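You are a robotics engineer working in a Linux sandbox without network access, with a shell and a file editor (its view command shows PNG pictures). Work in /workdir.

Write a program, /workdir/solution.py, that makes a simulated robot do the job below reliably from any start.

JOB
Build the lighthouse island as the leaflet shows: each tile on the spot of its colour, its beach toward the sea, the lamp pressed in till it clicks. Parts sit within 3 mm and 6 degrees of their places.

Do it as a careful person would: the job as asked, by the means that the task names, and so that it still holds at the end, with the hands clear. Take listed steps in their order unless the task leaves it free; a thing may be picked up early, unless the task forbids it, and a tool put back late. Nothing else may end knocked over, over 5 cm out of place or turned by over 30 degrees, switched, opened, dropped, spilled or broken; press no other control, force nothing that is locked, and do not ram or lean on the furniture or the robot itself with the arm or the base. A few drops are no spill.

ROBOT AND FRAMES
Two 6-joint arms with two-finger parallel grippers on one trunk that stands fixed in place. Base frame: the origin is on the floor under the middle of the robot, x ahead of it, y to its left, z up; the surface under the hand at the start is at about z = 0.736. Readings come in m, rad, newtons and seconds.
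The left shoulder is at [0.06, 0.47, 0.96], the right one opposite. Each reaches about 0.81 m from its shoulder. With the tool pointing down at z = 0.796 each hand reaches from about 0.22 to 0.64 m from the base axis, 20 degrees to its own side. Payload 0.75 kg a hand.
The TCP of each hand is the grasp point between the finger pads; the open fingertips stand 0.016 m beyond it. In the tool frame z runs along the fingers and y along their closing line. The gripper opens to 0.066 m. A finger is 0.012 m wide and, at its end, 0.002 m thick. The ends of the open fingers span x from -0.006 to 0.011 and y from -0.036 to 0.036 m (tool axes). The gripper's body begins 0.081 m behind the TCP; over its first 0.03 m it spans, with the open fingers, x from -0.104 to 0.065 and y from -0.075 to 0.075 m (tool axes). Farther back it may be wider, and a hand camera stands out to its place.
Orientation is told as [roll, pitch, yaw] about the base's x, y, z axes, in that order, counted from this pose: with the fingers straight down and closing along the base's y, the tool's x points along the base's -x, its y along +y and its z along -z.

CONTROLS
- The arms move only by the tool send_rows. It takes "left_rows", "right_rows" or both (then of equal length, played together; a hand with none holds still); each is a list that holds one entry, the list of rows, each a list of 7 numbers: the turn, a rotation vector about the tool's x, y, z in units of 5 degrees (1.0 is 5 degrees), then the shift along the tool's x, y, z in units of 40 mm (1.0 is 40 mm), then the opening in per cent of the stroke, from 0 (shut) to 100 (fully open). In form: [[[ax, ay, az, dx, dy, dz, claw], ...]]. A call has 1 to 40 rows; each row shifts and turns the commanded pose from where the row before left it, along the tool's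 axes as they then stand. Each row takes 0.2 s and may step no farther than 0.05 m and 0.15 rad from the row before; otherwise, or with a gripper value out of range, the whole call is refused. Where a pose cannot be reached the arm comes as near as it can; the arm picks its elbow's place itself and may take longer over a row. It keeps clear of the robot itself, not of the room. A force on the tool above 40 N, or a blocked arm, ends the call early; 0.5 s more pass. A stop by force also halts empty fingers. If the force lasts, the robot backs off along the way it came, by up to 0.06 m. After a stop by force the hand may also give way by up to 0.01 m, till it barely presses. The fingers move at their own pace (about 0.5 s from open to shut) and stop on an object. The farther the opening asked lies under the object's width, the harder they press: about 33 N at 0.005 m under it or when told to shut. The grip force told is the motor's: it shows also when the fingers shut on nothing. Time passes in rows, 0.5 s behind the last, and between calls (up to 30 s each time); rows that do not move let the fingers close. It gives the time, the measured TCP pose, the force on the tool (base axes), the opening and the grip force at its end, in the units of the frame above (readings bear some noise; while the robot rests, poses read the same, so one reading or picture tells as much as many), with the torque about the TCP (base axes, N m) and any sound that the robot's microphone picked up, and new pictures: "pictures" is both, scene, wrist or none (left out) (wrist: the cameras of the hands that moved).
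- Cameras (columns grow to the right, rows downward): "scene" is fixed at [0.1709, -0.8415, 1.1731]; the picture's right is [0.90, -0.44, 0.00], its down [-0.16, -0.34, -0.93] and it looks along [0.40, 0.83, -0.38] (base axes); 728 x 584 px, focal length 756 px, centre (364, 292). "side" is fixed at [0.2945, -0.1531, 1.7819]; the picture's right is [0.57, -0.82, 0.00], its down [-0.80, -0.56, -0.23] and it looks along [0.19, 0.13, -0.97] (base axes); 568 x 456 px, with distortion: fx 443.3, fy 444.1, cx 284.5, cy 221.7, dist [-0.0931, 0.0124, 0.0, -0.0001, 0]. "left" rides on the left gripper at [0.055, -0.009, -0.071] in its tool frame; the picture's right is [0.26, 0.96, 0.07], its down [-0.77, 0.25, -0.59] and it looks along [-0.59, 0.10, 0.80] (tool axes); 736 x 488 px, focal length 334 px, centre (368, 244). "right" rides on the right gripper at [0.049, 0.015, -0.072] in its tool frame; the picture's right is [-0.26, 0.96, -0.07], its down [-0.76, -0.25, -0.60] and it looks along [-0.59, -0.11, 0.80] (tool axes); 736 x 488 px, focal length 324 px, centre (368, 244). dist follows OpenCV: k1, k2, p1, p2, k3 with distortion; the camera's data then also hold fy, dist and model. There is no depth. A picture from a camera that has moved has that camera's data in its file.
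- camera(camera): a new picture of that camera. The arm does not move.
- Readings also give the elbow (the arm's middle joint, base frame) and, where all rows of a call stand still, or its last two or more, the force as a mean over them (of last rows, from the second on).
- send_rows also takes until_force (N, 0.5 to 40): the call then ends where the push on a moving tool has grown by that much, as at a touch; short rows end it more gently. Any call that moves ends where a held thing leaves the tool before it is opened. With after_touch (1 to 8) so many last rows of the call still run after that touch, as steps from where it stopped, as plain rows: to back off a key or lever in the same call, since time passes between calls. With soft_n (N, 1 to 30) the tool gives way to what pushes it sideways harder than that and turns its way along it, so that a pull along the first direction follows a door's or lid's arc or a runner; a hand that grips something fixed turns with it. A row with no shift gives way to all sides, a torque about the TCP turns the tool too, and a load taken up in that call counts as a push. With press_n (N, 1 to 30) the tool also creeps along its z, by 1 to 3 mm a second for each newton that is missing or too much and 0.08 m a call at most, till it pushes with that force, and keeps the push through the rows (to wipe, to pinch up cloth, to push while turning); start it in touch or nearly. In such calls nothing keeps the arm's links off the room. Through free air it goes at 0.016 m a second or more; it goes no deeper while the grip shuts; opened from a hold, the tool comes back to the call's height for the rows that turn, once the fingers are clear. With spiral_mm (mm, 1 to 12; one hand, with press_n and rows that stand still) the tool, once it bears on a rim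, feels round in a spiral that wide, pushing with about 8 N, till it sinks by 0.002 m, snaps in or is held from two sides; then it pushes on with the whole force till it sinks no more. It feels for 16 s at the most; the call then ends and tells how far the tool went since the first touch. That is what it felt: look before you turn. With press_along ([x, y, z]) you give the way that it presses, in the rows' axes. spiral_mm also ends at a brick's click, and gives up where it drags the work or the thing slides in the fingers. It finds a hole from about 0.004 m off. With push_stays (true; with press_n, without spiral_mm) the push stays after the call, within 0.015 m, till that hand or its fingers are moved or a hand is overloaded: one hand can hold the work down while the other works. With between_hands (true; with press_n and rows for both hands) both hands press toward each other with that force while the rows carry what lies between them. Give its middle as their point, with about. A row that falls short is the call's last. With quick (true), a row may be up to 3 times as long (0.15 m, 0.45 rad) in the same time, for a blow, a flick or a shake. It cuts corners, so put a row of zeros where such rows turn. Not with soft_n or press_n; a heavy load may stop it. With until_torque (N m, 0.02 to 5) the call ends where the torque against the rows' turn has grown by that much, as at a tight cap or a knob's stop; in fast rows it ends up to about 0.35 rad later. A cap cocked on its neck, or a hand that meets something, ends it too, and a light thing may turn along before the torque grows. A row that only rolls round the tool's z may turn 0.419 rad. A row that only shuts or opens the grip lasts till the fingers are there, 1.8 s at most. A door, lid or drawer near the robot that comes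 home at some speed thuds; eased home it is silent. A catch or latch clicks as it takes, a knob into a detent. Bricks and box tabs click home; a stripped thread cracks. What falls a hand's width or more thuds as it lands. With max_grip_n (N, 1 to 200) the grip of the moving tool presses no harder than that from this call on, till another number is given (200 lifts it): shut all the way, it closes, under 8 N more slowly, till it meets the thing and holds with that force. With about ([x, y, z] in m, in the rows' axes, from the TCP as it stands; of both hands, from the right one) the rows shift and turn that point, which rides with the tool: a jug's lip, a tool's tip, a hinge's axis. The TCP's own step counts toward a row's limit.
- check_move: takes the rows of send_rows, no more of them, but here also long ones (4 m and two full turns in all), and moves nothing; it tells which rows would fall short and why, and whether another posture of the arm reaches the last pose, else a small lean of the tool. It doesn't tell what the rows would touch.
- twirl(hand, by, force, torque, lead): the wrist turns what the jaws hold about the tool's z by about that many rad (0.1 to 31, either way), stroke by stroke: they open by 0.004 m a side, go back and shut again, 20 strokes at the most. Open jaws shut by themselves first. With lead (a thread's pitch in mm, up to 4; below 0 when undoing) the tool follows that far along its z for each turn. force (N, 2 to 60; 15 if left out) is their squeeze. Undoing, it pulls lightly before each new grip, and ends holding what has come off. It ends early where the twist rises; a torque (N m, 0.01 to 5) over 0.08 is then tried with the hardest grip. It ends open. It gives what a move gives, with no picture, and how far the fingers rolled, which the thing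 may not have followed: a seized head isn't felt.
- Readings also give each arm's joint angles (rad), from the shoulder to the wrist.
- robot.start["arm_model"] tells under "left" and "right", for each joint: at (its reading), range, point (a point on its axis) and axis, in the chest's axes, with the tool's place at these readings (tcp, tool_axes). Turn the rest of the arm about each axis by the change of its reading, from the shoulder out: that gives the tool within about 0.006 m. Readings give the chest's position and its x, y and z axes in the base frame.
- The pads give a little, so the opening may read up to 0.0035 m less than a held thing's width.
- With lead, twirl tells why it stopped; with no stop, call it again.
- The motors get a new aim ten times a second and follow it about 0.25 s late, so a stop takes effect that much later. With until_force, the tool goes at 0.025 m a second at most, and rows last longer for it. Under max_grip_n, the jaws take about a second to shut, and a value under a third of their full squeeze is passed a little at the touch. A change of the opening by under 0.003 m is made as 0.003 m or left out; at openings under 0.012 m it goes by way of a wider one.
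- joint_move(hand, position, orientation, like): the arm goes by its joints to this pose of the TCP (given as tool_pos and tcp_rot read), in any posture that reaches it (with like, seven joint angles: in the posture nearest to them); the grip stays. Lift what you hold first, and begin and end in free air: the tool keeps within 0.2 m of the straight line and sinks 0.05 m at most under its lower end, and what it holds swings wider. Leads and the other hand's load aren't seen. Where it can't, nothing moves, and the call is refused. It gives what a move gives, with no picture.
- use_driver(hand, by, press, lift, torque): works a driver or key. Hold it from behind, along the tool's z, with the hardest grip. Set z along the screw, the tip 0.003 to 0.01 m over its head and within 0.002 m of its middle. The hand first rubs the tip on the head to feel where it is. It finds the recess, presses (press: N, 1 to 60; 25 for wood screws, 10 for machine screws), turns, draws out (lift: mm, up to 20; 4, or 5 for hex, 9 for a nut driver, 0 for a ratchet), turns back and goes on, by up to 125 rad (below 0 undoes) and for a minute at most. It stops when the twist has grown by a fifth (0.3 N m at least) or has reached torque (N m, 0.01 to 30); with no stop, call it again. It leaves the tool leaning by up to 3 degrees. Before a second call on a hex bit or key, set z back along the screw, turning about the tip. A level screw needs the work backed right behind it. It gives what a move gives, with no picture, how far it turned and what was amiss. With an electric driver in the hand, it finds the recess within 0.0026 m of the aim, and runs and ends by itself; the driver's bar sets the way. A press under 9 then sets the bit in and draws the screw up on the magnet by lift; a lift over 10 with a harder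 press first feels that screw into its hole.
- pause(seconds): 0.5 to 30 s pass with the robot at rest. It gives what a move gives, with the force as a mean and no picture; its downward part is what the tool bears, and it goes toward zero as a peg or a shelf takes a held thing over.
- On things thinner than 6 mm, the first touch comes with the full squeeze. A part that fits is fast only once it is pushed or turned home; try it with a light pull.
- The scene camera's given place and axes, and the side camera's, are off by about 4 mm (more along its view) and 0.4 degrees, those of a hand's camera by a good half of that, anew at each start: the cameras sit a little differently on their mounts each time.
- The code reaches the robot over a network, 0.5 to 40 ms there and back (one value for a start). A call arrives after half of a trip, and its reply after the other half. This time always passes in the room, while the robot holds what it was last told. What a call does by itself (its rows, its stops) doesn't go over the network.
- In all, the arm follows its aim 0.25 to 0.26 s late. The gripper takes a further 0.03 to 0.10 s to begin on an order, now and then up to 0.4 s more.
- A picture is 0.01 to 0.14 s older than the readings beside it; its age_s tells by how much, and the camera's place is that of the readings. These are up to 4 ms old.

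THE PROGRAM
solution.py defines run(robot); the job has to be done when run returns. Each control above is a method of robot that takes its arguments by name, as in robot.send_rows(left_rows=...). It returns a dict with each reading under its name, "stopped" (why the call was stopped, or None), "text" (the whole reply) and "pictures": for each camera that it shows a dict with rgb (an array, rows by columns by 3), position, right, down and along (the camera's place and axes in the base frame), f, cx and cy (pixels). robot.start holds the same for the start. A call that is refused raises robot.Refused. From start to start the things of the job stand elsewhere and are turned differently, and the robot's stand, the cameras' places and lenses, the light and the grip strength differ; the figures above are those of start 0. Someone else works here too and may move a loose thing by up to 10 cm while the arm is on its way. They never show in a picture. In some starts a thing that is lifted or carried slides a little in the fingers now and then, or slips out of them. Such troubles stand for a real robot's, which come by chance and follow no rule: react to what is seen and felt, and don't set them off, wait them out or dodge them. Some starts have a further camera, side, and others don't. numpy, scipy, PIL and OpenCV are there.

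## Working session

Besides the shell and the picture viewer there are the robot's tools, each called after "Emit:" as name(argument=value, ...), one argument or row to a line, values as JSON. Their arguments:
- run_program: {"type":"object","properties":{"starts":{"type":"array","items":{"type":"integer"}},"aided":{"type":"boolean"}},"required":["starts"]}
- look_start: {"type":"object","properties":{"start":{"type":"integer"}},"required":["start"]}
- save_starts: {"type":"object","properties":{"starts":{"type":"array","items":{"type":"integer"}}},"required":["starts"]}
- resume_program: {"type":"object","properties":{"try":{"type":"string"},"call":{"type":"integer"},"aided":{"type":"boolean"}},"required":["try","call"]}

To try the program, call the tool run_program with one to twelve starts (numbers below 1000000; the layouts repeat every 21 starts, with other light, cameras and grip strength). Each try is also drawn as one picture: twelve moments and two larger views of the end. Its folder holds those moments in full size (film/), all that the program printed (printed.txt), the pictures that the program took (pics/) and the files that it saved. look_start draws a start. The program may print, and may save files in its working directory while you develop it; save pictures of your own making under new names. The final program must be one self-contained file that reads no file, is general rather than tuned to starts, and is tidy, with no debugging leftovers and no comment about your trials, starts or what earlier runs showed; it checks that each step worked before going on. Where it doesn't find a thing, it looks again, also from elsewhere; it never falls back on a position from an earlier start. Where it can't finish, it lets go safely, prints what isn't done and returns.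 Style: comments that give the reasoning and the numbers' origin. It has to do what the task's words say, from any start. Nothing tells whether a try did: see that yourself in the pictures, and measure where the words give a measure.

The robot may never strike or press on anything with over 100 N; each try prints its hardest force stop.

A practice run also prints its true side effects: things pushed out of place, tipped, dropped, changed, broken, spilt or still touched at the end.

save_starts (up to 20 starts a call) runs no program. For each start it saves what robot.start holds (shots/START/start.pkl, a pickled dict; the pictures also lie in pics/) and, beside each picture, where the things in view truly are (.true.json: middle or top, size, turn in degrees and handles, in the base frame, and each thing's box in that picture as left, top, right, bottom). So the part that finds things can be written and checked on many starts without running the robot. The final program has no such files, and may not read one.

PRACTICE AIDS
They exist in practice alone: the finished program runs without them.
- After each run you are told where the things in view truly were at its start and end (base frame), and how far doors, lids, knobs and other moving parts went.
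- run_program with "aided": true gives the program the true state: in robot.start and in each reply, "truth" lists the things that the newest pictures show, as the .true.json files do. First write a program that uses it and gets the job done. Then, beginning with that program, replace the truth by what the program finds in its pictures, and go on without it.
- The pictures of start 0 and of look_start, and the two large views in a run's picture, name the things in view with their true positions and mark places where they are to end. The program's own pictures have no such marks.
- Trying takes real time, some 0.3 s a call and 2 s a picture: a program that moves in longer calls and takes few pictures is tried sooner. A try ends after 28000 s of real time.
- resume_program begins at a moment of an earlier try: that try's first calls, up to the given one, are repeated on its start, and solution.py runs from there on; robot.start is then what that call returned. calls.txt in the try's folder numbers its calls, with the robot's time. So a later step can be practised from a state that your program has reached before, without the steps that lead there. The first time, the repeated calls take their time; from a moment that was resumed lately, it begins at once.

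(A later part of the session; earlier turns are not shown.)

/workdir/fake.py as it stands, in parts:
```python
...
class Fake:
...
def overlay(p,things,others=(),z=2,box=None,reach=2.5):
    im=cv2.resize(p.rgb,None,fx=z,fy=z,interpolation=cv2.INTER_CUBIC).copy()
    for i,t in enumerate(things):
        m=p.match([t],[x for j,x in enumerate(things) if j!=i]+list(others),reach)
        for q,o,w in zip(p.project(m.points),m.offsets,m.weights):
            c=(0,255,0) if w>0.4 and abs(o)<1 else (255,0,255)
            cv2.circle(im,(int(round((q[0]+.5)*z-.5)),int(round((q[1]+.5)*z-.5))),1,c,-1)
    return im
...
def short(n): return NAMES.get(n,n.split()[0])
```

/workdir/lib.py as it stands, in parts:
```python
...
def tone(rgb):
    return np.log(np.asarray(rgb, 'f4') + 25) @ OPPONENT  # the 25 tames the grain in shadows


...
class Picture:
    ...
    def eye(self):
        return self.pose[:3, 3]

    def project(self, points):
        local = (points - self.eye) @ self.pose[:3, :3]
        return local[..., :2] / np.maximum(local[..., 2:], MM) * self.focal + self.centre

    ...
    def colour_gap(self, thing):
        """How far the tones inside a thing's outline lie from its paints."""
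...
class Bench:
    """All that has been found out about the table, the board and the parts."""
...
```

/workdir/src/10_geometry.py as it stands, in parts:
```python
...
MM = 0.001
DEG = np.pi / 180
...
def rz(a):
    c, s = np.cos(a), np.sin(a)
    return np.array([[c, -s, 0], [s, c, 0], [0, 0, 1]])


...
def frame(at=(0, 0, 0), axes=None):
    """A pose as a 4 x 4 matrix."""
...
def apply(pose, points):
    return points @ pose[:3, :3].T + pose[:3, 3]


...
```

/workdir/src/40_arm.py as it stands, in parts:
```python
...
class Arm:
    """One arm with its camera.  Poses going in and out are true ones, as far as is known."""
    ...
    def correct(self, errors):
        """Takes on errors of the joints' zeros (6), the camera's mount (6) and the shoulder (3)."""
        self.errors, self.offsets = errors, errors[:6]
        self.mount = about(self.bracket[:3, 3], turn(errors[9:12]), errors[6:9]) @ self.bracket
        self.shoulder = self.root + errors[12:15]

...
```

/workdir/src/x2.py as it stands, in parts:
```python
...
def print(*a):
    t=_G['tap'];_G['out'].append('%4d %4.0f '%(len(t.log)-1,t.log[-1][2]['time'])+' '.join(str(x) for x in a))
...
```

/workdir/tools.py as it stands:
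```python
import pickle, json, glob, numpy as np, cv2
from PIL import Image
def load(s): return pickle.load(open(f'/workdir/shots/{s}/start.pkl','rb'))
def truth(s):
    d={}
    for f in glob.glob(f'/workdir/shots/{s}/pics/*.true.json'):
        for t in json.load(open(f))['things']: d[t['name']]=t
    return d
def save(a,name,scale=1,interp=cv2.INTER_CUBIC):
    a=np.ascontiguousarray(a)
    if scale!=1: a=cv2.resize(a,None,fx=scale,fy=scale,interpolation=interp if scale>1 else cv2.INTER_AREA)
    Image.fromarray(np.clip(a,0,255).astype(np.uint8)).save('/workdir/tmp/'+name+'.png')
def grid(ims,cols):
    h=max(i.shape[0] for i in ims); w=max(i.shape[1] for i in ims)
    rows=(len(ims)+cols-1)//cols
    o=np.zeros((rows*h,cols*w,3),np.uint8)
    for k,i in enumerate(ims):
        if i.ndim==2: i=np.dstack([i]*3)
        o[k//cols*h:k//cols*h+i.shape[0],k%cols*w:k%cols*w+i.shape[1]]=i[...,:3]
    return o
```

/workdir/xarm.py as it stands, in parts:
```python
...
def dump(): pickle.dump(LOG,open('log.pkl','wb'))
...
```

```bash
cd /workdir && cat src/70_job.py src/x2.py sm.py ov.py fake.py
```

```text
# ----------------------------------------------------------------------------- the job

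TRAY_OF = {'left': ('rock', *SHORE, 'beacon', 'cottage'),
           'right': ('wide', 'red', 'slim', 'gallery', 'lamp', 'lantern', 'roof')}
HOVER = 0.045  # from this far over a grasp the camera sees the whole part past the fingers
PEEK = 0.012  # from this far over a seat's rim it sees both the held part and the seat


class Builder:
    """Works with one arm at a time while the other waits out of the way."""

    def __init__(self, robot):
        self.robot = robot
        self.arms = {side: Arm(robot, side) for side in ('right', 'left')}
        self.arm = self.bench = None
        self.held = None  # the pose of the part in the hand, in the tool's frame

    # -- getting about

    @staticmethod
    def parking(arm):
        return frame((0.36, 0.4 * arm.sign, TABLE + 0.28), DOWN)

    def use(self, arm):
        if self.arm not in (None, arm):
            self.travel(self.parking(self.arm))
        self.arm = arm

    def travel(self, goal, load=None):
        """Up, across and down, just so high that hand and load pass over everything."""
        arm, relief = self.arm, self.bench.relief(load)
        points = hand_points(arm.opening)
        if load:
            points = np.vstack([points, apply(self.held, self.bench.shapes[load].points[::4])])
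        start = arm.tool
        for level in min(start[2, 3], goal[2, 3]) + np.arange(0, 0.3, 5 * MM):
            ends = [raised(pose, max(level - pose[2, 3], 0)) for pose in (start, goal)]
            if all(relief.gap(apply(tool, points) - 0.012 * UP) >= 0.012  # the arm sags under way
                   for tool in arm.between(*ends, np.linspace(0.03, 0.97, 40))):
                break
        arm.glide(*[end for end, pose in zip(ends, (start, goal)) if end[2, 3] > pose[2, 3]], goal)

    def look_round(self, centre, twist=0.0):
        pictures = []
        for view in views_round(self.arm, centre, twist):
            self.travel(view)
            self.arm.grip(STROKE)
            pictures.append(self.arm.look())
        return pictures

    # -- finding things

    def sight_board(self):
        """Pictures of the board from seven postures, each with the board's pose in it."""
        arm = self.arm
        for x, y, tilt in ((0.40, 0.12, 8), (0.33, 0.05, 0), (0.42, 0.2, 15)):
            arm.glide(frame((x, y * arm.sign, TABLE + 0.26), leaning(0, tilt * DEG)))
            picture = arm.look()
            board = find_board(picture)
            if board is not None:
                break
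        else:
            raise Setback('the board is not to be seen')
        sightings = [(picture, board)]
        for view in telling_views(arm, board[:3, 3] if self.bench is None else self.bench.board[:3, 3]):
            arm.glide(view)
            picture = arm.look()
            sightings.append((picture, find_board(picture)))
        return [(picture, pose) for picture, pose in sightings if pose is not None]

    def survey(self):
        """The arm in use learns its errors, and finds its tray with the parts."""
        arm, first = self.arm, self.bench is None
        sightings = self.sight_board()
        board = frame(sightings[0][1][:3, 3], rz(yaw_of(sightings[0][1]))) if first else self.bench.board
        seen = [(picture, inv(picture.pose) @ spun(pose, np.pi * (pose[:3, 0] @ board[:3, 0] < 0)))
                for picture, pose in sightings]
        board, scale = calibrate(arm, seen, board, 1.0 if first else self.bench.mm / MM, first)
        pictures = [picture for picture, _ in sightings]
        if first:
            self.bench = Bench(board, scale, read_spots(pictures, board, scale))
        bench, names = self.bench, TRAY_OF[arm.side]
        pictures += self.search(names, np.array([0.52, board[1, 3] + 0.3 * arm.sign, bench.table]))
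        bench.trays.append(find_tray(pictures, np.array([bench.loose[name][:3, 3] for name in names]),
                                     (bench.shapes['board'], board)))

    def search(self, names, centre):
        """Finds parts round a point, if need be from further sides.  Returns the pictures."""
        pictures, centre = [], np.r_[centre[:2], self.bench.table]
        for twist in (0, 35 * DEG, -35 * DEG):
            pictures += self.look_round(centre, twist)
            names = self.bench.find_parts(pictures[-4:], names, centre)
            if not names:
                return pictures
        raise Setback('not to be seen: ' + ', '.join(KINDS[name].label for name in names))

    def see_island(self, picture, others=()):
        if not self.bench.see_island(picture, others):
            raise BoardMoved('the board is not where it was')

    # -- drawing the board nearer

    def pull_board(self):
        """One pull of at most 0.15 m.  Tells whether the board is near enough."""
        bench = self.bench
        shift = bench.best_pull()
        if norm(shift) < 0.025:
            return True
        shift = shift if norm(shift) < 0.15 else 0.6 * shift
        (cost, grasp), arm = min(((bench.rib_grasp(arm, shift), arm) for arm in self.arms.values()),
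                                 key=lambda choice: choice[0][0] + 0.5 * (choice[1] is not self.arm))
        if cost == np.inf:
            return True
        self.use(arm)
        arm.grip(SPARE + 3 * MM)
        self.travel(raised(bench.board @ grasp, HOVER))
        self.see_island(arm.look())
        goal = bench.board @ grasp
        arm.glide(goal, pace=2 * SLOW)
        self.settle(goal)
        arm.grip(0)
        goal = frame(shift) @ arm.tool
        arm.glide(goal, pace=2 * SLOW)
        bench.board = frame(shift) @ bench.board
        self.let_go(SPARE, HOVER)
        self.see_island(arm.look())
        return False

    # -- handling a part

    def settle(self, goal):
        """Brings the open fingers to within about a millimetre of a pose."""
        self.arm.poise(goal, np.array([4 * MM, 0, 16 * MM]), (-1.5 * MM, 1.5 * MM), 1.3 * MM)

    def let_go(self, opening, rise):
        arm = self.arm
        arm.send([arm.eased()])  # else the arm's tension would fling a finger against the part
        arm.grip(opening)
        self.held = None
        arm.glide(raised(arm.tool, rise), pace=2 * SLOW)

    def pick(self, name):
        """Takes a loose part and lifts it clear.  Returns the plan for it."""
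        arm, bench = self.arm, self.bench
        for _ in range(4):
            plan, expected = bench.plan(arm, name), bench.loose[name]
            if plan.cost == np.inf:
                raise Setback('the %s is out of reach' % KINDS[name].label)
            arm.grip(plan.width + SPARE)
            self.travel(raised(expected @ plan.grasp, HOVER))
            if bench.see_part(arm.look(), name, slack(4, 1, 0.3, 8)):
                arm.glide(bench.loose[name] @ plan.grasp, pace=2 * SLOW)
                if bench.see_part(arm.look(), name, slack(1, 0.5, 0.3, 2)):
                    break
            self.search([name], expected[:3, 3])
        else:
            raise Setback('the %s is never where it seemed' % KINDS[name].label)
        self.settle(bench.loose[name] @ plan.grasp)
        arm.grip(0)
        self.held = inv(arm.tool) @ bench.loose[name]
        self.held[1, 3] -= apply(self.held, np.array(KINDS[name].nip) * bench.mm)[1]  # the fingers centre it
        self.check_hold(name, plan)
        arm.glide(raised(arm.tool, 0.018), pace=2 * SLOW)
        self.check_hold(name, plan)
        return plan

    def check_hold(self, name, plan):
        if not -5 * MM < self.arm.opening - plan.width < 4 * MM:  # the pads give up to 3.5 mm
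            raise Setback('the %s is not in the hand as it should be' % KINDS[name].label)

    def see_held(self, picture, name):
        """Measures how the part sits; between the pads it can slide and swivel."""
        tool = self.arm.tool
        axes = np.kron(np.eye(2), tool[:3, [2, 0, 1]])
        motion, quality = track(picture, [(self.bench.shapes[name], tool @ self.held)], self.bench.all_but(name),
                                axes @ slack(1.5, 0.3, 1.5, 3) @ axes.T, flat_grid(10 * MM, MM) @ axes[:3, :3].T)
        if quality < SEEN:
            raise Setback('the %s is not seen in the hand' % KINDS[name].label)
        self.held = inv(tool) @ motion @ tool @ self.held

    def set_down(self, name, pose):
        """Stands the held part on a level place."""
        arm = self.arm
        self.travel(raised(pose @ inv(self.held), PEEK), name)
        self.see_held(arm.look(), name)
        arm.glide(pose @ inv(self.held), pace=SLOW)
        self.press_home()
        self.bench.loose[name] = pose
        self.let_go(arm.opening + SPARE, HOVER)

    def press_home(self):
        """Pushes down by 3 mm steps, some 4 N each, till the hand no longer follows."""
        for _ in range(5):
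            before = self.arm.tool[2, 3]
            self.arm.push(3 * MM)
            if before - self.arm.tool[2, 3] < 0.8 * MM:
                return

    def engage(self, name, plan):
        """Brings the held part into the mouth of its seat.  Returns the tool's pose at the seat."""
        arm, bench = self.arm, self.bench
        depth = KINDS[name].depth * bench.mm
        goal = spun(bench.seat(name), plan.spin) @ inv(self.held)
        self.travel(raised(goal, depth + PEEK + (0.012 if name == 'lantern' else 0)), name)
        for attempt in range(7):
            self.check_hold(name, plan)
            picture = arm.look()
            self.see_held(picture, name)
            self.see_island(picture, [(bench.shapes[name], arm.tool @ self.held)])
            # Should the pictures mislead, later tries feel round the place that they show.
            astray = (attempt > 1) * 1.3 * MM * heading(attempt * 144 * DEG)
            goal = frame(astray) @ spun(bench.seat(name), plan.spin) @ inv(self.held)
            mouth, foot = raised(goal, depth), self.held[:3, 3]
            arm.glide(arm.over(mouth, foot, 3.5 * MM), pace=SLOW)
            arm.poise(mouth, foot, (MM, 6 * MM), 0.6 * MM)
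            for drop in (arm.miss(mouth, foot)[1] + 2.5 * MM, 2 * MM, 2 * MM):
                arm.sink(foot, drop)
                if arm.miss(mouth, foot)[1] < -2.5 * MM:
                    return goal
            arm.glide(raised(mouth, PEEK), pace=SLOW)
        raise Setback('the %s does not go in' % KINDS[name].label)

    def click_lamp(self):
        arm = self.arm
        for _ in range(10):
            if arm.clicked:
                return
            arm.push(3 * MM)
        if not arm.clicked:
            raise Setback('the lamp does not click')

    def place(self, name):
        """Fetches a part and sets it in.  Tells whether it sits in its seat."""
        bench = self.bench
        self.use(self.arms['left' if name in TRAY_OF['left'] else 'right'])
        arm = self.arm
        plan = self.pick(name)
        if plan.stopover is not None:
            self.set_down(name, spun(plan.stopover, plan.spin))
            return False
        arm.clicked = False
        goal = self.engage(name, plan)
        arm.glide(goal, pace=SLOW)
        self.press_home()
        if name == 'lamp':
            self.click_lamp()
        bench.loose[name] = arm.tool @ self.held
        self.let_go(plan.width + 0.8 * SPARE, 0.035)
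        return self.check_seat(name, arm.look())

    def check_seat(self, name, picture):
        bench = self.bench
        self.see_island(picture, bench.things([name]))
        if not bench.see_part(picture, name, slack(2, 2, 3, 4)):
            raise Setback('the %s is not where it was let go' % KINDS[name].label)
        seat = bench.seat(name)
        off = inv(seat) @ bench.loose[name]
        turned = 0 if name == 'lantern' or not KINDS[name].period else wrap(yaw_of(off), KINDS[name].period * DEG)
        if norm(off[:3, 3]) > 2.5 * MM or max(tilt_of(off), abs(turned)) > 5 * DEG:
            return False
        bench.built[name] = inv(bench.board) @ seat @ frame(off[:3, 3] / 2, rz(yaw_of(off)))
        del bench.loose[name]
        return True

    # -- the whole

    def recover(self, trouble, name):
        """Gets the hand empty and clear after a setback."""
        arm, bench = self.arm, self.bench
        print('setback:', trouble)
        if bench is None:
            return
        if self.held is not None and arm.opening > 5 * MM:
            arm.glide(raised(arm.tool, 0.02), pace=2 * SLOW)
            spot = bench.free_spot(arm, bench.relief(name))
            pose = frame(spot, rz(yaw_of(arm.tool @ self.held)))
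            self.travel(raised(pose @ inv(self.held), PEEK), name)
            arm.glide(pose @ inv(self.held), pace=SLOW)
            self.press_home()
            bench.loose[name] = pose
        self.let_go(arm.opening + SPARE, HOVER)
        if isinstance(trouble, BoardMoved):
            bench.find_island(self.look_round(bench.board[:3, 3]))

    def persist(self, action, name=None):
        """Repeats an action till it tells that it is done."""
        for _ in range(8):
            try:
                if action(name) if name else action():
                    return
            except (Setback, self.robot.Refused) as trouble:
                self.recover(trouble, name)
        raise Setback('eight tries were not enough')

    def build(self):
        for arm in self.arms.values():
            arm.jump(self.parking(arm))
        for arm in self.arms.values():
            self.use(arm)
            self.survey()
        self.persist(self.pull_board)
        for step in STEPS:
            for _ in step:
                # The easiest first: that makes room in the tray for those that need a stopover.
                name = min((name for name in step if name not in self.bench.built),
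                           key=lambda name: len(step) > 1 and self.bench.plan(self.arms['left'], name, False).cost)
                self.persist(self.place, name)
        self.use(None)


def run(robot):
    builder = Builder(robot)
    try:
        builder.build()
        print('The island is built.')
    except (Setback, robot.Refused) as trouble:
        print('Stopped:', trouble)


# ======== DEBUG LAYER
import pickle,time,sys,os,traceback,builtins
np.set_printoptions(precision=1,suppress=True,linewidth=200)
_G=dict(b=None,tap=None,n=0,out=[],tracks=[])
def print(*a):
    t=_G['tap'];_G['out'].append('%4d %4.0f '%(len(t.log)-1,t.log[-1][2]['time'])+' '.join(str(x) for x in a))
def _v(T): return np.r_[T[:3,3]*1e3,Rotation.from_matrix(T[:3,:3]).as_rotvec()/DEG]
class Tap:
    def __init__(s,r): s.r=r;s.start=r.start;s.Refused=r.Refused;s.log=[('start',{},r.start)]
    def __getattr__(s,n):
        def f(**k):
            o=getattr(s.r,n)(**k);s.log.append((n,k,o))
            odd={x:v for x,v in o.items() if not x.startswith(('left_','right_','chest','left joints allow','right joints allow')) and x not in('text','time','truth','pictures') and v is not None}
            if odd: print('!!',odd)
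            return o
        return f
def _ov(p,things,others,z=2):
    im=cv2.resize(p.rgb,None,fx=z,fy=z,interpolation=cv2.INTER_CUBIC).copy()
    m=p.match(things,others,2.5)
    for q,o,w in zip(p.project(m.points),m.offsets,m.weights):
        cv2.circle(im,(int(round((q[0]+.5)*z-.5)),int(round((q[1]+.5)*z-.5))),1,(0,255,0) if w>0.4 and abs(o)<1 else (255,0,255),-1)
    return im,len(m.points)
_track=track
def track(picture,things,others,prior,shifts,**kw):
    m,q=_track(picture,things,others,prior,shifts,**kw);B=_G['b'].bench
    nm={id(v):k for k,v in B.shapes.items()};i=len(_G['tap'].log)-1;who=sys._getframe(1).f_code.co_name
    im,n=_ov(picture,[(s,m@p) for s,p in things],others)
    cv2.imwrite('o%04d_%s.jpg'%(i,nm[id(things[0][0])]),im[:,:,::-1],[1,80])
    _G['tracks'].append(dict(i=i,who=who,side=_G['b'].arm.side,pose=picture.pose,things=[(nm[id(s)],p) for s,p in things],others=[(nm[id(s)],p) for s,p in others],prior=prior,m=m,q=q,mm=B.mm,spots=B.spots,errors=_G['b'].arm.errors))
    p=things[0][1];print('    %s %s q%.2f n%d'%(who,nm[id(things[0][0])],q,n),np.r_[((m@p)-p)[:3,3]*1e3,_v(m)[3:]])
    return m,q
def _wrap(cls,name,after=None,before=None):
    f=getattr(cls,name)
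    def g(s,*a,**k):
        n=len(_G['tap'].log)
        x=before(s,*a) if before else None
        r=f(s,*a,**k)
        if after: after(s,r,len(_G['tap'].log)-n,*a)
        return r
    setattr(cls,name,g)
def _m(a,goal,pt):
    x=a.miss(goal,pt);return np.r_[(x[0]@rz(a.joints[0]))[:2]*1e3,x[1]*1e3,x[2]/DEG,tilt_of(goal@inv(a.tool))/DEG]
def _pb(a,goal,pt,*r): _G['m0']=_m(a,goal,pt);_G['goal']=goal,pt
_wrap(Arm,'poise',lambda a,r,n,goal,pt,*x:print('    poise',n,_G['m0'],'->',_m(a,goal,pt)),_pb)
for _n in ('sink','push'):
    _wrap(Arm,_n,lambda a,r,n,*x,_n=_n:print('    %s %.1f'%(_n,x[-1]*1e3),_m(a,*_G['goal']),'lead',((a.aim-a.joints)*1e3).round().astype(int),'F',a.force,'w%.1f'%(a.opening*1e3)))
_wrap(Arm,'grip',lambda a,r,n,w:w==0 and print('    shut %.1f'%(a.opening*1e3)))
_wrap(Builder,'place',lambda b,r,n,name:print('PLACED' if r else 'NOT YET',name),lambda b,name:print('BEGIN',name))
_wrap(Builder,'pick',lambda b,r,n,name:print('  picked cost %.2f w%.1f tilt%.0f'%(r.cost,r.width*1e3,180-tilt_of(r.grasp)/DEG),'stop' if r.stopover is not None else '',_v(r.grasp@b.held)))
_wrap(Builder,'pull_board',lambda b,r,n:print('PULL',r,b.arm.side,_v(b.bench.board)))
_wrap(Builder,'survey',lambda b,r,n:print('SURVEY',b.arm.side,b.arm.errors*1e3,_v(b.bench.board),'%.4f'%(b.bench.mm*1e3)))
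_wrap(Builder,'search',None,lambda b,names,c:print('  SEARCH',names))
def _cs(b,r,n,name,*x):
    B=b.bench;print('  seat',name,r,_v(inv(B.seat(name))@_G['last']))
_wrap(Bench,'see_part',lambda B,r,n,p,name,*x:(_G.update(last=B.loose[name]),r or print('    UNSEEN')))
_wrap(Builder,'check_seat',_cs)
_wrap(Builder,'build',None,lambda b:_G.update(b=b))
_run=run
def run(robot):
    t=_G['tap']=Tap(robot)
    try: _run(t)
    except Exception: print('CRASH',traceback.format_exc())
    open('dbg.txt','w').write('\n'.join(_G['out'])+'\n')
    for n,k,o in t.log[1:]:
        for p in (o.get('pictures') or {}).values(): p['rgb']=cv2.imencode('.png',p['rgb'])[1]
    pickle.dump((t.log,_G['tracks']),open('log.pkl','wb'))
    builtins.print(_G['out'][-1][:300])
import sys,re
# compact per-part summary
def nums(s): return [float(x) for x in re.findall(r'-?\d+\.?\d*',s)]
for d in sys.argv[1:]:
    print('==',d);cur='';last=None
    for l in open(d+'/dbg.txt'):
        i,t,r=l[:4],l[5:9],l[10:].strip();B=[nums(x) for x in re.findall(r'\[([^\]]*)\]',r)]
        if r.startswith('BEGIN'): cur='%s %-7s'%(i,r.split()[1]);ph=0
        elif r.startswith('see_') and cur: cur+=' %s%s'%(r[4],re.search(r'q\d\.(\d+)',r)[1])
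        elif r.startswith('picked'): ph=1;cur+=' |'
        elif r.startswith('poise') and cur: cur+=' P%s'%r.split()[1]+('(%.1f,%.1f)'%tuple(B[0][:2]) if ph else '')
        elif r.startswith('sink'): cur+=' s(%.1f,%.1f,%.1f)'%tuple(B[0][:3])
        elif r.startswith('push'): cur+=' v%.1f'%B[0][2]
        elif r.startswith('seat'): cur+=' seat(%.1f,%.1f,%.1f;%.1f)'%(*B[0][:3],(B[0][3]**2+B[0][4]**2)**.5)
        elif r.startswith(('UNSEEN','SEARCH','!!')) and cur: cur+=' '+r[:60]
        elif r.startswith(('PLACED','NOT YET','setback','CRASH','Stopped')):
            print((cur+' '+(r[:70] if r[0]!='P' else 'OK'))[:330].replace('0.','.'));cur=''
import sys,glob,cv2,numpy as np
from tools import *
# usage: ov.py cols scale x0,y0,x1,y1 run:pattern ...
cols=int(sys.argv[1]);sc=float(sys.argv[2]);x0,y0,x1,y1=map(int,sys.argv[3].split(','));ims=[]
for a in sys.argv[4:]:
    r,p,*k=a.split(':');F=sorted(glob.glob(f'runs/{r.replace("_","_start")}/o*{p}*.jpg'))
    if k: F=[F[int(i)] for i in k[0].split(',')]
    for f in F:
        im=cv2.imread(f)[y0:y1,x0:x1,::-1].copy();cv2.putText(im,f[5:-4],(3,20),0,.7,(255,255,255),4);cv2.putText(im,f[5:-4],(3,20),0,.7,(0,0,0),2);ims.append(im)
save(grid(ims,cols),'a',sc)
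from lib import *
from tools import *
np.set_printoptions(precision=3,suppress=True,linewidth=200)
class Fake:
    def __init__(s,start): s.start=start; s.reply=start
    def send_rows(s,**k): return s.reply
def pic(arm,reply):
    arm.robot.reply=reply
    return arm.look()
def overlay(p,things,others=(),z=2,box=None,reach=2.5):
    im=cv2.resize(p.rgb,None,fx=z,fy=z,interpolation=cv2.INTER_CUBIC).copy()
    for i,t in enumerate(things):
        m=p.match([t],[x for j,x in enumerate(things) if j!=i]+list(others),reach)
        for q,o,w in zip(p.project(m.points),m.offsets,m.weights):
            c=(0,255,0) if w>0.4 and abs(o)<1 else (255,0,255)
            cv2.circle(im,(int(round((q[0]+.5)*z-.5)),int(round((q[1]+.5)*z-.5))),1,c,-1)
    return im
NAMES={'model cottage':'cottage','harbour beacon':'beacon','tower gallery':'gallery','tower roof':'roof','sea board':'board'}
def short(n): return NAMES.get(n,n.split()[0])
```

```bash
cd /workdir && ls runs runs/010_start0 | head -80; du -sh runs/010_start*/log.pkl; df -h . | tail -1; cat tools.py; python sm.py runs/010_start0 | head -40
```

```text
runs:
002_start0
003_start0
004_start0
005_start0
006_start0
007_start0
008_start0
009_start1
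009_start13
009_start15
009_start16
009_start2
009_start3
009_start5
009_start7
010_start0
010_start3
010_start7

runs/010_start0:
calls.txt
dbg.txt
film
film.png
log.pkl
o0050_board.jpg
o0057_board.jpg
o0060_board.jpg
o0067_board.jpg
o0070_rock.jpg
o0072_rock.jpg
o0076_board.jpg
o0076_rock.jpg
o0091_board.jpg
o0091_rock.jpg
o0094_heath.jpg
o0096_heath.jpg
o0101_board.jpg
o0101_heath.jpg
o0114_board.jpg
o0114_heath.jpg
o0117_crag.jpg
o0119_crag.jpg
o0124_board.jpg
o0124_crag.jpg
o0139_board.jpg
o0139_crag.jpg
o0142_garden.jpg
o0144_garden.jpg
o0148_board.jpg
o0148_garden.jpg
o0158_board.jpg
o0158_garden.jpg
o0161_forest.jpg
o0163_forest.jpg
o0169_board.jpg
o0169_forest.jpg
o0185_board.jpg
o0185_forest.jpg
o0188_harbour.jpg
o0190_harbour.jpg
o0194_board.jpg
o0194_harbour.jpg
o0204_board.jpg
o0204_harbour.jpg
o0214_board.jpg
o0214_harbour.jpg
o0217_field.jpg
o0219_field.jpg
o0223_field.jpg
o0232_field.jpg
o0234_field.jpg
o0239_board.jpg
o0239_field.jpg
o0247_board.jpg
o0247_field.jpg
o0258_board.jpg
o0258_field.jpg
o0265_board.jpg
153M	runs/010_start0/log.pkl
80M	runs/010_start3/log.pkl
105M	runs/010_start7/log.pkl
/dev/vda        252G  3.2G   78G   4% /
import pickle, json, glob, numpy as np, cv2
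from PIL import Image
def load(s): return pickle.load(open(f'/workdir/shots/{s}/start.pkl','rb'))
def truth(s):
    d={}
    for f in glob.glob(f'/workdir/shots/{s}/pics/*.true.json'):
        for t in json.load(open(f))['things']: d[t['name']]=t
    return d
def save(a,name,scale=1,interp=cv2.INTER_CUBIC):
    a=np.ascontiguousarray(a)
    if scale!=1: a=cv2.resize(a,None,fx=scale,fy=scale,interpolation=interp if scale>1 else cv2.INTER_AREA)
    Image.fromarray(np.clip(a,0,255).astype(np.uint8)).save('/workdir/tmp/'+name+'.png')
def grid(ims,cols):
    h=max(i.shape[0] for i in ims); w=max(i.shape[1] for i in ims)
    rows=(len(ims)+cols-1)//cols
    o=np.zeros((rows*h,cols*w,3),np.uint8)
    for k,i in enumerate(ims):
        if i.ndim==2: i=np.dstack([i]*3)
        o[k//cols*h:k//cols*h+i.shape[0],k%cols*w:k%cols*w+i.shape[1]]=i[...,:3]
    return o
== runs/010_start0
  67 rock    p81 p75 P0 | h55 i70 P5(-.8,-.2) s(.0,.2,-1.5) s(-.4,.3,-1.7) s(-.3,.6,-3.7) v-5.4 i73 p60 seat(.2,.3,1.0;.2) OK
  91 heath   p74 p68 P1 | h62 i67 P3(.6,1.8) s(.2,.0,-1.5) s(-.2,.1,-2.2) s(-.8,.0,-4.0) v-5.7 i69 p61 seat(.0,.4,.6;.6) OK
 114 crag    p57 p66 P1 | h64 i57 P7(1.3,-.0) s(-1.4,.4,-3.5) v-6.7 i60 p71 seat(.1,.3,.9;.4) OK
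 139 garden  p63 p60 P0 | h61 i62 P2(-.3,.9) s(-.7,-.4,-3.2) v-5.8 i66 p65 seat(.5,.3,-.1;.8) OK
 158 forest  p66 p65 P2 | h51 i57 P6(-.3,.9) s(-.3,-.1,-.9) s(-.3,-.0,-1.1) s(-.5,.4,-4.5) v-5.6 i63 p55 seat(-.3,.3,.7;.1) OK
 185 harbour p80 p76 P0 | h55 i57 P4(-2.3,-1.5) s(-1.3,.7,1.1) s(-1.1,.4,.6) s(-.3,-.4,-.7) h53 i54 P1(-1.1,.1) s(.2,-.2,-1.5) s(-.5,-.2,-3.3) v-5.3 i52 p74 seat(.4,-.1,.8;.2) OK
 214 field   p54 p66 P0 | h66 v3.4 v2.9 NOT YET field
 229 field   p64 p66 P1 | h61 i52 P2(-1.3,-.4) s(-.3,-.1,-.8) s(-.2,-.1,-.8) s(-.3,-.1,-1.0) h54 i50 P5(-1.7,-.7) s(-1.5,.3,.3) s(-1.5,.4,.2) s(-.8,.1,-.5) h49 i50 P1(-2.4,-.7) s(-.8,-.1,.7) s(-.7,-.2,.7) s(.1,-.4,.2) h63 i51 P0(-.3,.2) s(-.3,.6,-1.4) s(-.3,.7,-1.5) s(-1.6,1.0,-4.1) v-5.8 i55 p87
 275 beacon  p79 p47 P0 | h80 i60 P3(.2,-.8) s(-.3,-.5,-.6) s(-.4,-.5,-.9) s(-.5,-.3,-.9) h82 i60 P1(.1,-.7) s(-.5,.3,-3.6) v-11.5 i64 p81 seat(.3,-.6,-.1;.9) OK
 302 cottage p67 p51 P3 | h53 i57 P5(1.1,-.6) s(-1.4,-.3,-1.7) s(-1.3,-.4,-5.9) v-9.6 i62 p53 seat(.6,-.1,.1;1.4) OK
 328 wide    p66 p55 P8 | h64 i57 P1(-.3,-.7) s(-1.0,.1,-1.9) s(-.4,.1,-4.5) v-8.5 i62 p71 seat(.5,-.6,.5;.1) OK
 356 red     p68 p64 P0 | h55 i63 P8(-1.7,-.6) s(-1.0,-.0,-3.0) v-8.6 i63 p73 seat(.7,.0,.3;.2) OK
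 381 slim    p56 p48 P1 | h57 i69 P6(-.9,.3) s(-2.0,.8,-1.3) s(-2.0,.8,-1.8) s(-2.3,.6,-1.6) h56 i70 P3(-1.2,1.1) s(-.8,.8,-1.7) s(-.9,.8,-1.9) s(-1.4,.8,-2.3) h53 i71 P1(.7,-.6) s(-1.2,.7,-.5) s(-1.2,.7,-1.0) s(-1.4,.3,-7.0) v-8.7 i73 p67 seat(.1,-.4,.4;.4) OK
 423 gallery p77 p74 P0 | h70 i68 P3(2.3,-.1) s(-.7,.3,-3.1) v-8.9 i68 p74 seat(-.2,.0,-.1;.6) OK
 444 lamp    p56 p34 UNSEEN SEARCH ['lamp'] p65 p37 UNSEEN SEARCH ['lamp'] p60 p38 UNSEEN SEARCH ['lamp'] p61 p41 UNSEEN SEARCH ['lamp'] setback: the lamp is never where it seemed
 502 lamp    p68 p42 UNSEEN SEARCH ['lamp'] p61 p40 UNSEEN SEARCH ['lamp'] p62 p40 UNSEEN SEARCH ['lamp'] p59 p38 UNSEEN SEARCH ['lamp'] setback: the lamp is never where it seemed
 560 lamp    p62 p39 UNSEEN SEARCH ['lamp'] p68 p41 UNSEEN SEARCH ['lamp'] p64 p38 UNSEEN SEARCH ['lamp'] p65 p41 UNSEEN SEARCH ['lamp'] setback: the lamp is never where it seemed
 618 lamp    p60 p41 UNSEEN SEARCH ['lamp'] p70 p40 UNSEEN SEARCH ['lamp'] p65 p43 UNSEEN SEARCH ['lamp'] p65 p40 UNSEEN SEARCH ['lamp'] setback: the lamp is never where it seemed
 676 lamp    p62 p38 UNSEEN SEARCH ['lamp'] p63 p38 UNSEEN SEARCH ['lamp'] p59 p41 UNSEEN SEARCH ['lamp'] p63 p32 UNSEEN SEARCH ['lamp'] setback: the lamp is never where it seemed
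 734 lamp    p61 p38 UNSEEN SEARCH ['lamp'] p60 p41 UNSEEN SEARCH ['lamp'] p67 p39 UNSEEN SEARCH ['lamp'] p64 p38 UNSEEN SEARCH ['lamp'] setback: the lamp is never where it seemed
 792 lamp    p59 p34 UNSEEN SEARCH ['lamp'] p66 p39 UNSEEN SEARCH ['lamp'] p68 p44 UNSEEN SEARCH ['lamp'] p61 p37 UNSEEN SEARCH ['lamp'] setback: the lamp is never where it seemed
 850 lamp    p63 p41 UNSEEN SEARCH ['lamp'] p67 p44 UNSEEN SEARCH ['lamp'] p67 p40 UNSEEN SEARCH ['lamp'] p63 p40 UNSEEN SEARCH ['lamp'] setback: the lamp is never where it seemed
 Stopped: eight tries were not enough
```

View /workdir/start0/pics/000_scene.png

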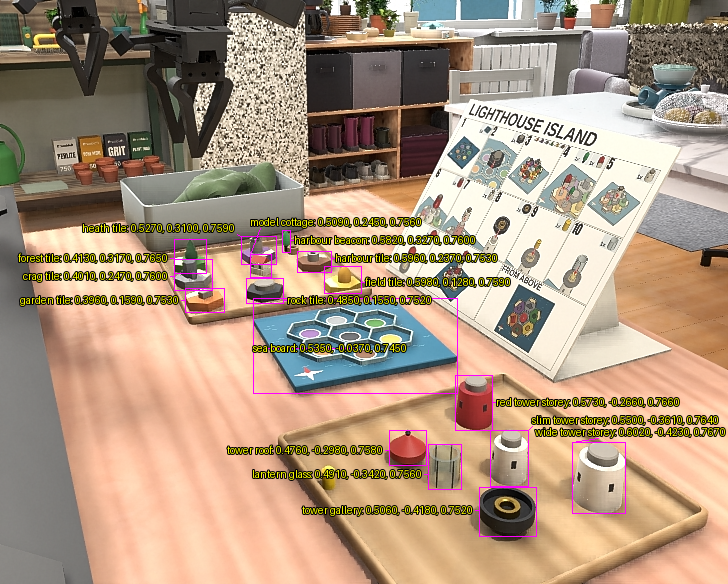

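```bash
cd /workdir && export OMP_NUM_THREADS=1 && cat > ext.py <<'E'
# extracts the tracked looks of a run into a smaller file
import pickle,sys
for d in sys.argv[1:]:
    log,tracks=pickle.load(open(d+'/log.pkl','rb'))
    keep={t['i']:log[t['i']][2] for t in tracks}
    st=log[0][2]
    st={k:v for k,v in st.items()}; st['pictures']={k:{a:b for a,b in v.items() if a!='rgb'} for k,v in st['pictures'].items()}
    mot=[(n,k,{a:b for a,b in o.items() if a not in('pictures',)}) for n,k,o in log[1:]]
    pickle.dump((st,keep,tracks,[None]+mot),open(d+'/ext.pkl','wb'))
E
python ext.py runs/010_start0 runs/010_start3 runs/010_start7; du -sh runs/010*/ext.pkl
python - <<'E'
import pickle
st,keep,tracks,mot=pickle.load(open('runs/010_start0/ext.pkl','rb'))
for i in (76,194):
    print(i,keep[i]['truth'])
print(mot[80][2].keys()); print(mot[80][2].get('truth')); print(mot[80][2]['text'])
E
```

```text
71M	runs/010_start0/ext.pkl
29M	runs/010_start3/ext.pkl
45M	runs/010_start7/ext.pkl
76 [{'name': 'sea board', 'centre': [0.306, 0.011, 0.745], 'size': [0.207, 0.197, 0.018], 'yaw': -3.0, 'tilt': 0, 'foot_top_z': [0.736, 0.754]}, {'name': 'rock tile', 'centre': [0.302, 0.01, 0.776], 'size': [0.056, 0.049, 0.022], 'yaw': -127.0, 'tilt': 0, 'foot_top_z': [0.765, 0.787]}, {'name': 'harbour tile', 'centre': [0.596, 0.237, 0.753], 'size': [0.056, 0.049, 0.025], 'yaw': 147.0, 'tilt': 0, 'foot_top_z': [0.741, 0.766]}, {'name': 'field tile', 'centre': [0.597, 0.129, 0.759], 'size': [0.056, 0.049, 0.037], 'yaw': -92.0, 'tilt': 0, 'foot_top_z': [0.741, 0.777]}, {'name': 'forest tile', 'centre': [0.413, 0.318, 0.765], 'size': [0.056, 0.049, 0.049], 'yaw': -103.0, 'tilt': 0, 'foot_top_z': [0.741, 0.79]}, {'name': 'crag tile', 'centre': [0.401, 0.248, 0.76], 'size': [0.056, 0.049, 0.038], 'yaw':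 112.0, 'tilt': 0, 'foot_top_z': [0.741, 0.778]}, {'name': 'heath tile', 'centre': [0.527, 0.311, 0.759], 'size': [0.056, 0.049, 0.037], 'yaw': 37.0, 'tilt': 0, 'foot_top_z': [0.741, 0.777]}, {'name': 'garden tile', 'centre': [0.396, 0.161, 0.753], 'size': [0.056, 0.049, 0.024], 'yaw': -153.0, 'tilt': 0, 'foot_top_z': [0.741, 0.764]}, {'name': 'model cottage', 'centre': [0.508, 0.246, 0.756], 'size': [0.027, 0.02, 0.03], 'yaw': -59.0, 'tilt': 0, 'foot_top_z': [0.741, 0.771]}, {'name': 'harbour beacon', 'centre': [0.582, 0.328, 0.76], 'size': [0.013, 0.013, 0.038], 'yaw': 14.0, 'tilt': 0, 'foot_top_z': [0.741, 0.778]}, {'name': 'wide tower storey', 'centre': [0.602, -0.423, 0.767], 'size': [0.043, 0.043, 0.051], 'yaw': -14.0, 'tilt': 0, 'foot_top_z': [0.741, 0.793]}, {'name': 'red tower storey', 'centre': [0.573, -0.266, 0.766], 'size': [0.039, 0.039, 0.048], 'yaw': -87.0, 'tilt': 0, 'foot_top_z': [0.741, 0.79]}, {'name': 'slim tower storey', 'centre': [0.55, -0.361, 0.764], 'size': [0.034, 0.034, 0.045], 'yaw': 68.0, 'tilt': 0, 'foot_top_z': [0.741, 0.786]}, {'name': 'tower gallery', 'centre': [0.506, -0.418, 0.752], 'size': [0.047, 0.047, 0.022], 'yaw': -99.0, 'tilt': 0, 'foot_top_z': [0.741, 0.763]}, {'name': 'lantern glass', 'centre': [0.491, -0.342, 0.756], 'size': [0.029, 0.029, 0.03], 'yaw': 32.0, 'tilt': 0, 'foot_top_z': [0.741, 0.771]}, {'name': 'tower roof', 'centre': [0.476, -0.298, 0.758], 'size': [0.036, 0.036, 0.033], 'yaw': -43.0, 'tilt': 0, 'foot_top_z': [0.741, 0.774]}]
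194 [{'name': 'sea board', 'centre': [0.306, 0.011, 0.745], 'size': [0.207, 0.197, 0.018], 'yaw': -3.0, 'tilt': 0, 'foot_top_z': [0.736, 0.754]}, {'name': 'rock tile', 'centre': [0.306, 0.011, 0.758], 'size': [0.056, 0.049, 0.022], 'yaw': -123.0, 'tilt': 0, 'foot_top_z': [0.747, 0.769]}, {'name': 'harbour tile', 'centre': [0.303, -0.042, 0.777], 'size': [0.056, 0.049, 0.025], 'yaw': -7.0, 'tilt': 0, 'foot_top_z': [0.765, 0.79]}, {'name': 'field tile', 'centre': [0.597, 0.129, 0.759], 'size': [0.056, 0.049, 0.037], 'yaw': -92.0, 'tilt': 0, 'foot_top_z': [0.741, 0.777]}, {'name': 'forest tile', 'centre': [0.353, 0.035, 0.772], 'size': [0.056, 0.049, 0.049], 'yaw': 117.0, 'tilt': 0, 'foot_top_z': [0.747, 0.796]}, {'name': 'crag tile', 'centre': [0.309, 0.064, 0.766], 'size': [0.056, 0.049, 0.038], 'yaw': 177.0, 'tilt': 0, 'foot_top_z': [0.747, 0.785]}, {'name': 'heath tile', 'centre': [0.262, 0.04, 0.766], 'size': [0.056, 0.049, 0.037], 'yaw': -123.0, 'tilt': 0, 'foot_top_z': [0.747, 0.784]}, {'name': 'garden tile', 'centre': [0.259, -0.013, 0.759], 'size': [0.056, 0.049, 0.024], 'yaw': -63.0, 'tilt': 0, 'foot_top_z': [0.747, 0.771]}, {'name': 'model cottage', 'centre': [0.509, 0.246, 0.756], 'size': [0.027, 0.02, 0.03], 'yaw': -59.0, 'tilt': 0, 'foot_top_z': [0.741, 0.771]}, {'name': 'harbour beacon', 'centre': [0.582, 0.328, 0.76], 'size': [0.013, 0.013, 0.038], 'yaw': 14.0, 'tilt': 0, 'foot_top_z': [0.741, 0.778]}, {'name': 'wide tower storey', 'centre': [0.602, -0.423, 0.767], 'size': [0.043, 0.043, 0.051], 'yaw': -14.0, 'tilt': 0, 'foot_top_z': [0.741, 0.793]}, {'name': 'red tower storey', 'centre': [0.573, -0.266, 0.766], 'size': [0.039, 0.039, 0.048], 'yaw': -87.0, 'tilt': 0, 'foot_top_z': [0.741, 0.79]}, {'name': 'slim tower storey', 'centre': [0.55, -0.361, 0.764],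 'size': [0.034, 0.034, 0.045], 'yaw': 68.0, 'tilt': 0, 'foot_top_z': [0.741, 0.786]}, {'name': 'tower gallery', 'centre': [0.506, -0.418, 0.752], 'size': [0.047, 0.047, 0.022], 'yaw': -99.0, 'tilt': 0, 'foot_top_z': [0.741, 0.763]}, {'name': 'lantern glass', 'centre': [0.491, -0.342, 0.756], 'size': [0.029, 0.029, 0.03], 'yaw': 32.0, 'tilt': 0, 'foot_top_z': [0.741, 0.771]}, {'name': 'tower roof', 'centre': [0.476, -0.298, 0.758], 'size': [0.036, 0.036, 0.033], 'yaw': -43.0, 'tilt': 0, 'foot_top_z': [0.741, 0.774]}]
dict_keys(['stopped', 'text', 'time', 'left_tool_pos', 'left_tcp_rot', 'left_wrist_force', 'left_mean force', 'left_moment', 'left_grip_width', 'left_grasp_force', 'left_joint angles', 'left_elbow', 'right_tool_pos', 'right_tcp_rot', 'right_wrist_force', 'right_mean force', 'right_moment', 'right_grip_width', 'right_grasp_force', 'right_joint angles', 'right_elbow', "left joints allow a turn about the tool's z of", 'chest position', 'chest axes', 'truth'])
[{'name': 'sea board', 'centre': [0.306, 0.011, 0.745], 'size': [0.207, 0.197, 0.018], 'yaw': -3.0, 'tilt': 0, 'foot_top_z': [0.736, 0.754]}, {'name': 'rock tile', 'centre': [0.307, 0.011, 0.767], 'size': [0.056, 0.049, 0.022], 'yaw': -123.0, 'tilt': 0, 'foot_top_z': [0.756, 0.778]}, {'name': 'harbour tile', 'centre': [0.596, 0.237, 0.753], 'size': [0.056, 0.049, 0.025], 'yaw': 147.0, 'tilt': 0, 'foot_top_z': [0.741, 0.766]}, {'name': 'field tile', 'centre': [0.597, 0.129, 0.759], 'size': [0.056, 0.049, 0.037], 'yaw': -92.0, 'tilt': 0, 'foot_top_z': [0.741, 0.777]}, {'name': 'forest tile', 'centre': [0.413, 0.318, 0.765], 'size': [0.056, 0.049, 0.049], 'yaw': -103.0, 'tilt': 0, 'foot_top_z': [0.741, 0.79]}, {'name': 'crag tile', 'centre': [0.401, 0.248, 0.76], 'size': [0.056, 0.049, 0.038], 'yaw': 112.0, 'tilt':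 0, 'foot_top_z': [0.741, 0.778]}, {'name': 'heath tile', 'centre': [0.527, 0.311, 0.759], 'size': [0.056, 0.049, 0.037], 'yaw': 37.0, 'tilt': 0, 'foot_top_z': [0.741, 0.777]}, {'name': 'garden tile', 'centre': [0.396, 0.161, 0.753], 'size': [0.056, 0.049, 0.024], 'yaw': -153.0, 'tilt': 0, 'foot_top_z': [0.741, 0.764]}, {'name': 'model cottage', 'centre': [0.508, 0.246, 0.756], 'size': [0.027, 0.02, 0.03], 'yaw': -59.0, 'tilt': 0, 'foot_top_z': [0.741, 0.771]}, {'name': 'harbour beacon', 'centre': [0.582, 0.328, 0.76], 'size': [0.013, 0.013, 0.038], 'yaw': 14.0, 'tilt': 0, 'foot_top_z': [0.741, 0.778]}, {'name': 'wide tower storey', 'centre': [0.602, -0.423, 0.767], 'size': [0.043, 0.043, 0.051], 'yaw': -14.0, 'tilt': 0, 'foot_top_z': [0.741, 0.793]}, {'name': 'red tower storey', 'centre': [0.573, -0.266, 0.766], 'size': [0.039, 0.039, 0.048], 'yaw': -87.0, 'tilt': 0, 'foot_top_z': [0.741, 0.79]}, {'name': 'slim tower storey', 'centre': [0.55, -0.361, 0.764], 'size': [0.034, 0.034, 0.045], 'yaw': 68.0, 'tilt': 0, 'foot_top_z': [0.741, 0.786]}, {'name': 'tower gallery', 'centre': [0.506, -0.418, 0.752], 'size': [0.047, 0.047, 0.022], 'yaw': -99.0, 'tilt': 0, 'foot_top_z': [0.741, 0.763]}, {'name': 'lantern glass', 'centre': [0.491, -0.342, 0.756], 'size': [0.029, 0.029, 0.03], 'yaw': 32.0, 'tilt': 0, 'foot_top_z': [0.741, 0.771]}, {'name': 'tower roof', 'centre': [0.476, -0.298, 0.758], 'size': [0.036, 0.036, 0.033], 'yaw': -43.0, 'tilt': 0, 'foot_top_z': [0.741, 0.774]}]
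time: 205.9
left_tool_pos: [0.3046, 0.0107, 0.7895]
left_tcp_rot: [-0.035, -0.092, 0.489]
left_wrist_force: [-1.0, 2.4, 0.4]
left_mean force: [-0.95, 1.49, 0.8]
left_moment: [-0.13, -0.1, -0.06]
left_grip_width: 0.0285
left_grasp_force: 32.9
left_joint angles: [1.117, 0.77, 0.0, 1.309, -0.108, 1.035, 1.66]
left_elbow: [0.1699, 0.2438, 1.1341]
right_tool_pos: [0.3564, -0.4039, 1.0198]
right_tcp_rot: [-0.021, 0.0, -0.026]
right_wrist_force: [0.6, 0.3, -3.2]
right_mean force: [0.73, 0.57, -3.32]
right_moment: [0.09, -0.12, -0.02]
right_grip_width: 0.0659
right_grasp_force: 0.0
right_joint angles: [0.234, -0.169, 0.0, 1.895, -0.021, 1.421, 0.262]
right_elbow: [0.068, -0.4682, 1.2661]
left joints allow a turn about the tool's z of: [4.712, -1.396]
chest position: [0.0001, -0.0001, 0.96]
chest axes: [[1.0, 0.0, 0.0], [0.0, 1.0, 0.0], [0.0, 0.0, 1.0]]
```

```bash
cd /workdir && export OMP_NUM_THREADS=1 && cat > rf.py <<'E'
# offline refits of logged looks
import pickle
from fake import *
class Run:
    def __init__(s,d):
        s.st,s.keep,s.tracks,s.mot=pickle.load(open('runs/'+d.replace('_','_start')+'/ext.pkl','rb'));s.d=d
        s.arms={k:Arm(Fake(s.st),k) for k in('left','right')}
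        t=s.tracks[-1];s.B=Bench(np.eye(4),t['mm']/MM,t['spots'])
    def pic(s,t):
        a=s.arms[t['side']];a.correct(t['errors']);o=dict(s.keep[t['i']]);o['pictures']={k:dict(v,rgb=cv2.imdecode(v['rgb'],1)) for k,v in o['pictures'].items()}
        return a,pic(a,o)
    def th(s,l): return [(s.B.shapes[n],p) for n,p in l]
    def true(s,i,name):
        for x in s.mot[i]['truth']:
            if short(x['name'])==name:
                return frame(np.array(x['centre'])-s.B.shapes[name].middle*[0,0,1],rz(x['yaw']*DEG)),x['tilt']
        return None,0
def crop(p,im,th,z=2,h=170):
    x,y=(p.project(apply(th[1],th[0].middle))*z).astype(int)
    im=np.pad(im,((h,h),(h,h),(0,0)));return im[y:y+2*h,x:x+2*h]
E
cat > t5.py <<'E'
from rf import *
ims=[]
for d,sel in (('010_0',[('lamp',1),('lamp',0)]),('010_7',[('lamp',1)]),('010_3',[('beacon',1)])):
    R=Run(d)
    for n,k in sel:
        t=[t for t in R.tracks if t['things'][0][0]==n][k];a,p=R.pic(t)
        th=[(s,t['m']@q) for s,q in R.th(t['things'])]
        ims+=[crop(p,cv2.resize(p.rgb,None,fx=2,fy=2),th[0]),crop(p,overlay(p,th,R.th(t['others'])),th[0])]
        print(n,t['q'],p.colour_gap(th[0]).mean())
save(grid(ims,4),'a')
E
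python t5.py
```

```text
lamp 0.33505273 0.5384271174260988
lamp 0.5639662 0.4705741342002492
lamp 0.42455342 0.39619349678822546
beacon 0.81255764 0.26580487149435966
```

View /workdir/tmp/a.png

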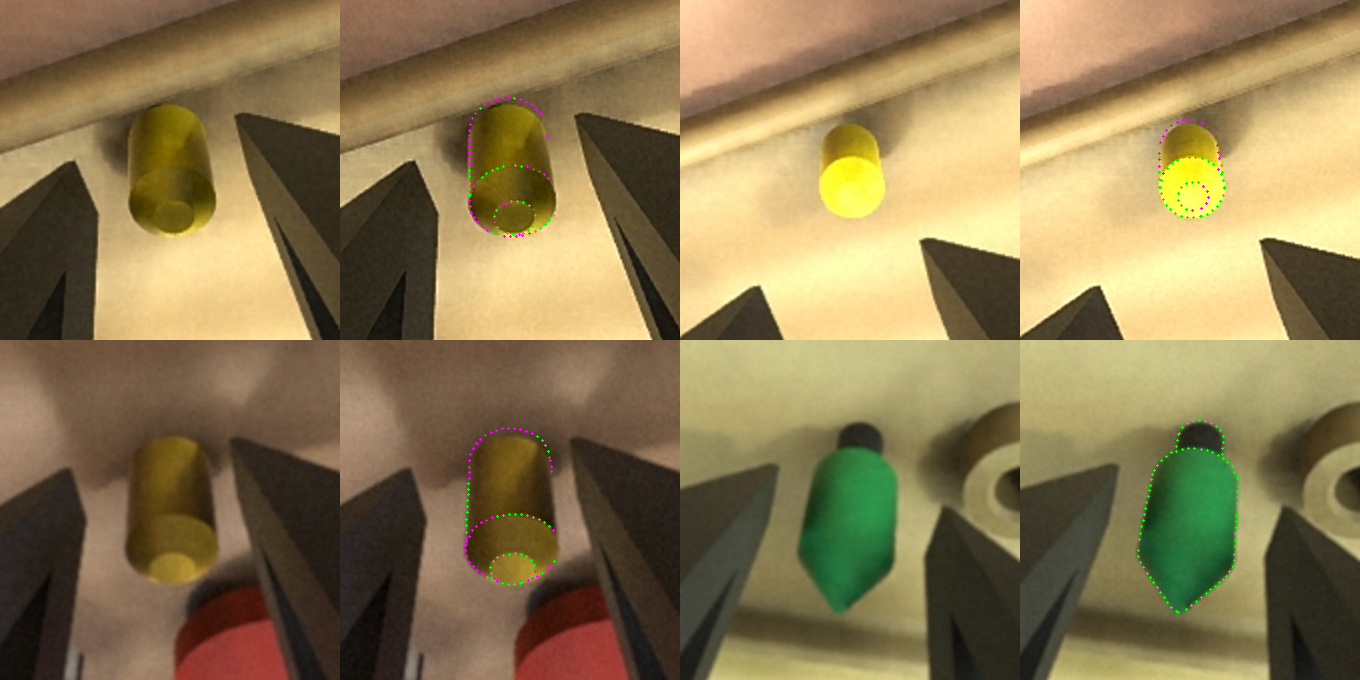

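```bash
cd /workdir && export OMP_NUM_THREADS=1 && cat > t6.py <<'E'
from fake import *
ims=[]
for s in range(20):
    st=load(s);rgb=st['pictures']['scene']['rgb']
    t=tone(rgb);m=((t[...,2]>0.95)&(abs(t[...,1])<0.3)).astype(np.uint8);m[:380]=0
    n,l,S,C=cv2.connectedComponentsWithStats(m)
    if n<2: continue
    k=S[1:,4].argmax()+1;x,y=C[k].astype(int)
    c=np.pad(rgb,((30,30),(30,30),(0,0)))[y+30-28:y+30+28,x+30-16:x+30+16]
    ims.append(cv2.resize(c,None,fx=4,fy=4,interpolation=cv2.INTER_CUBIC))
save(grid(ims,10),'a')
E
python t6.py
```

```text
(no output)
```

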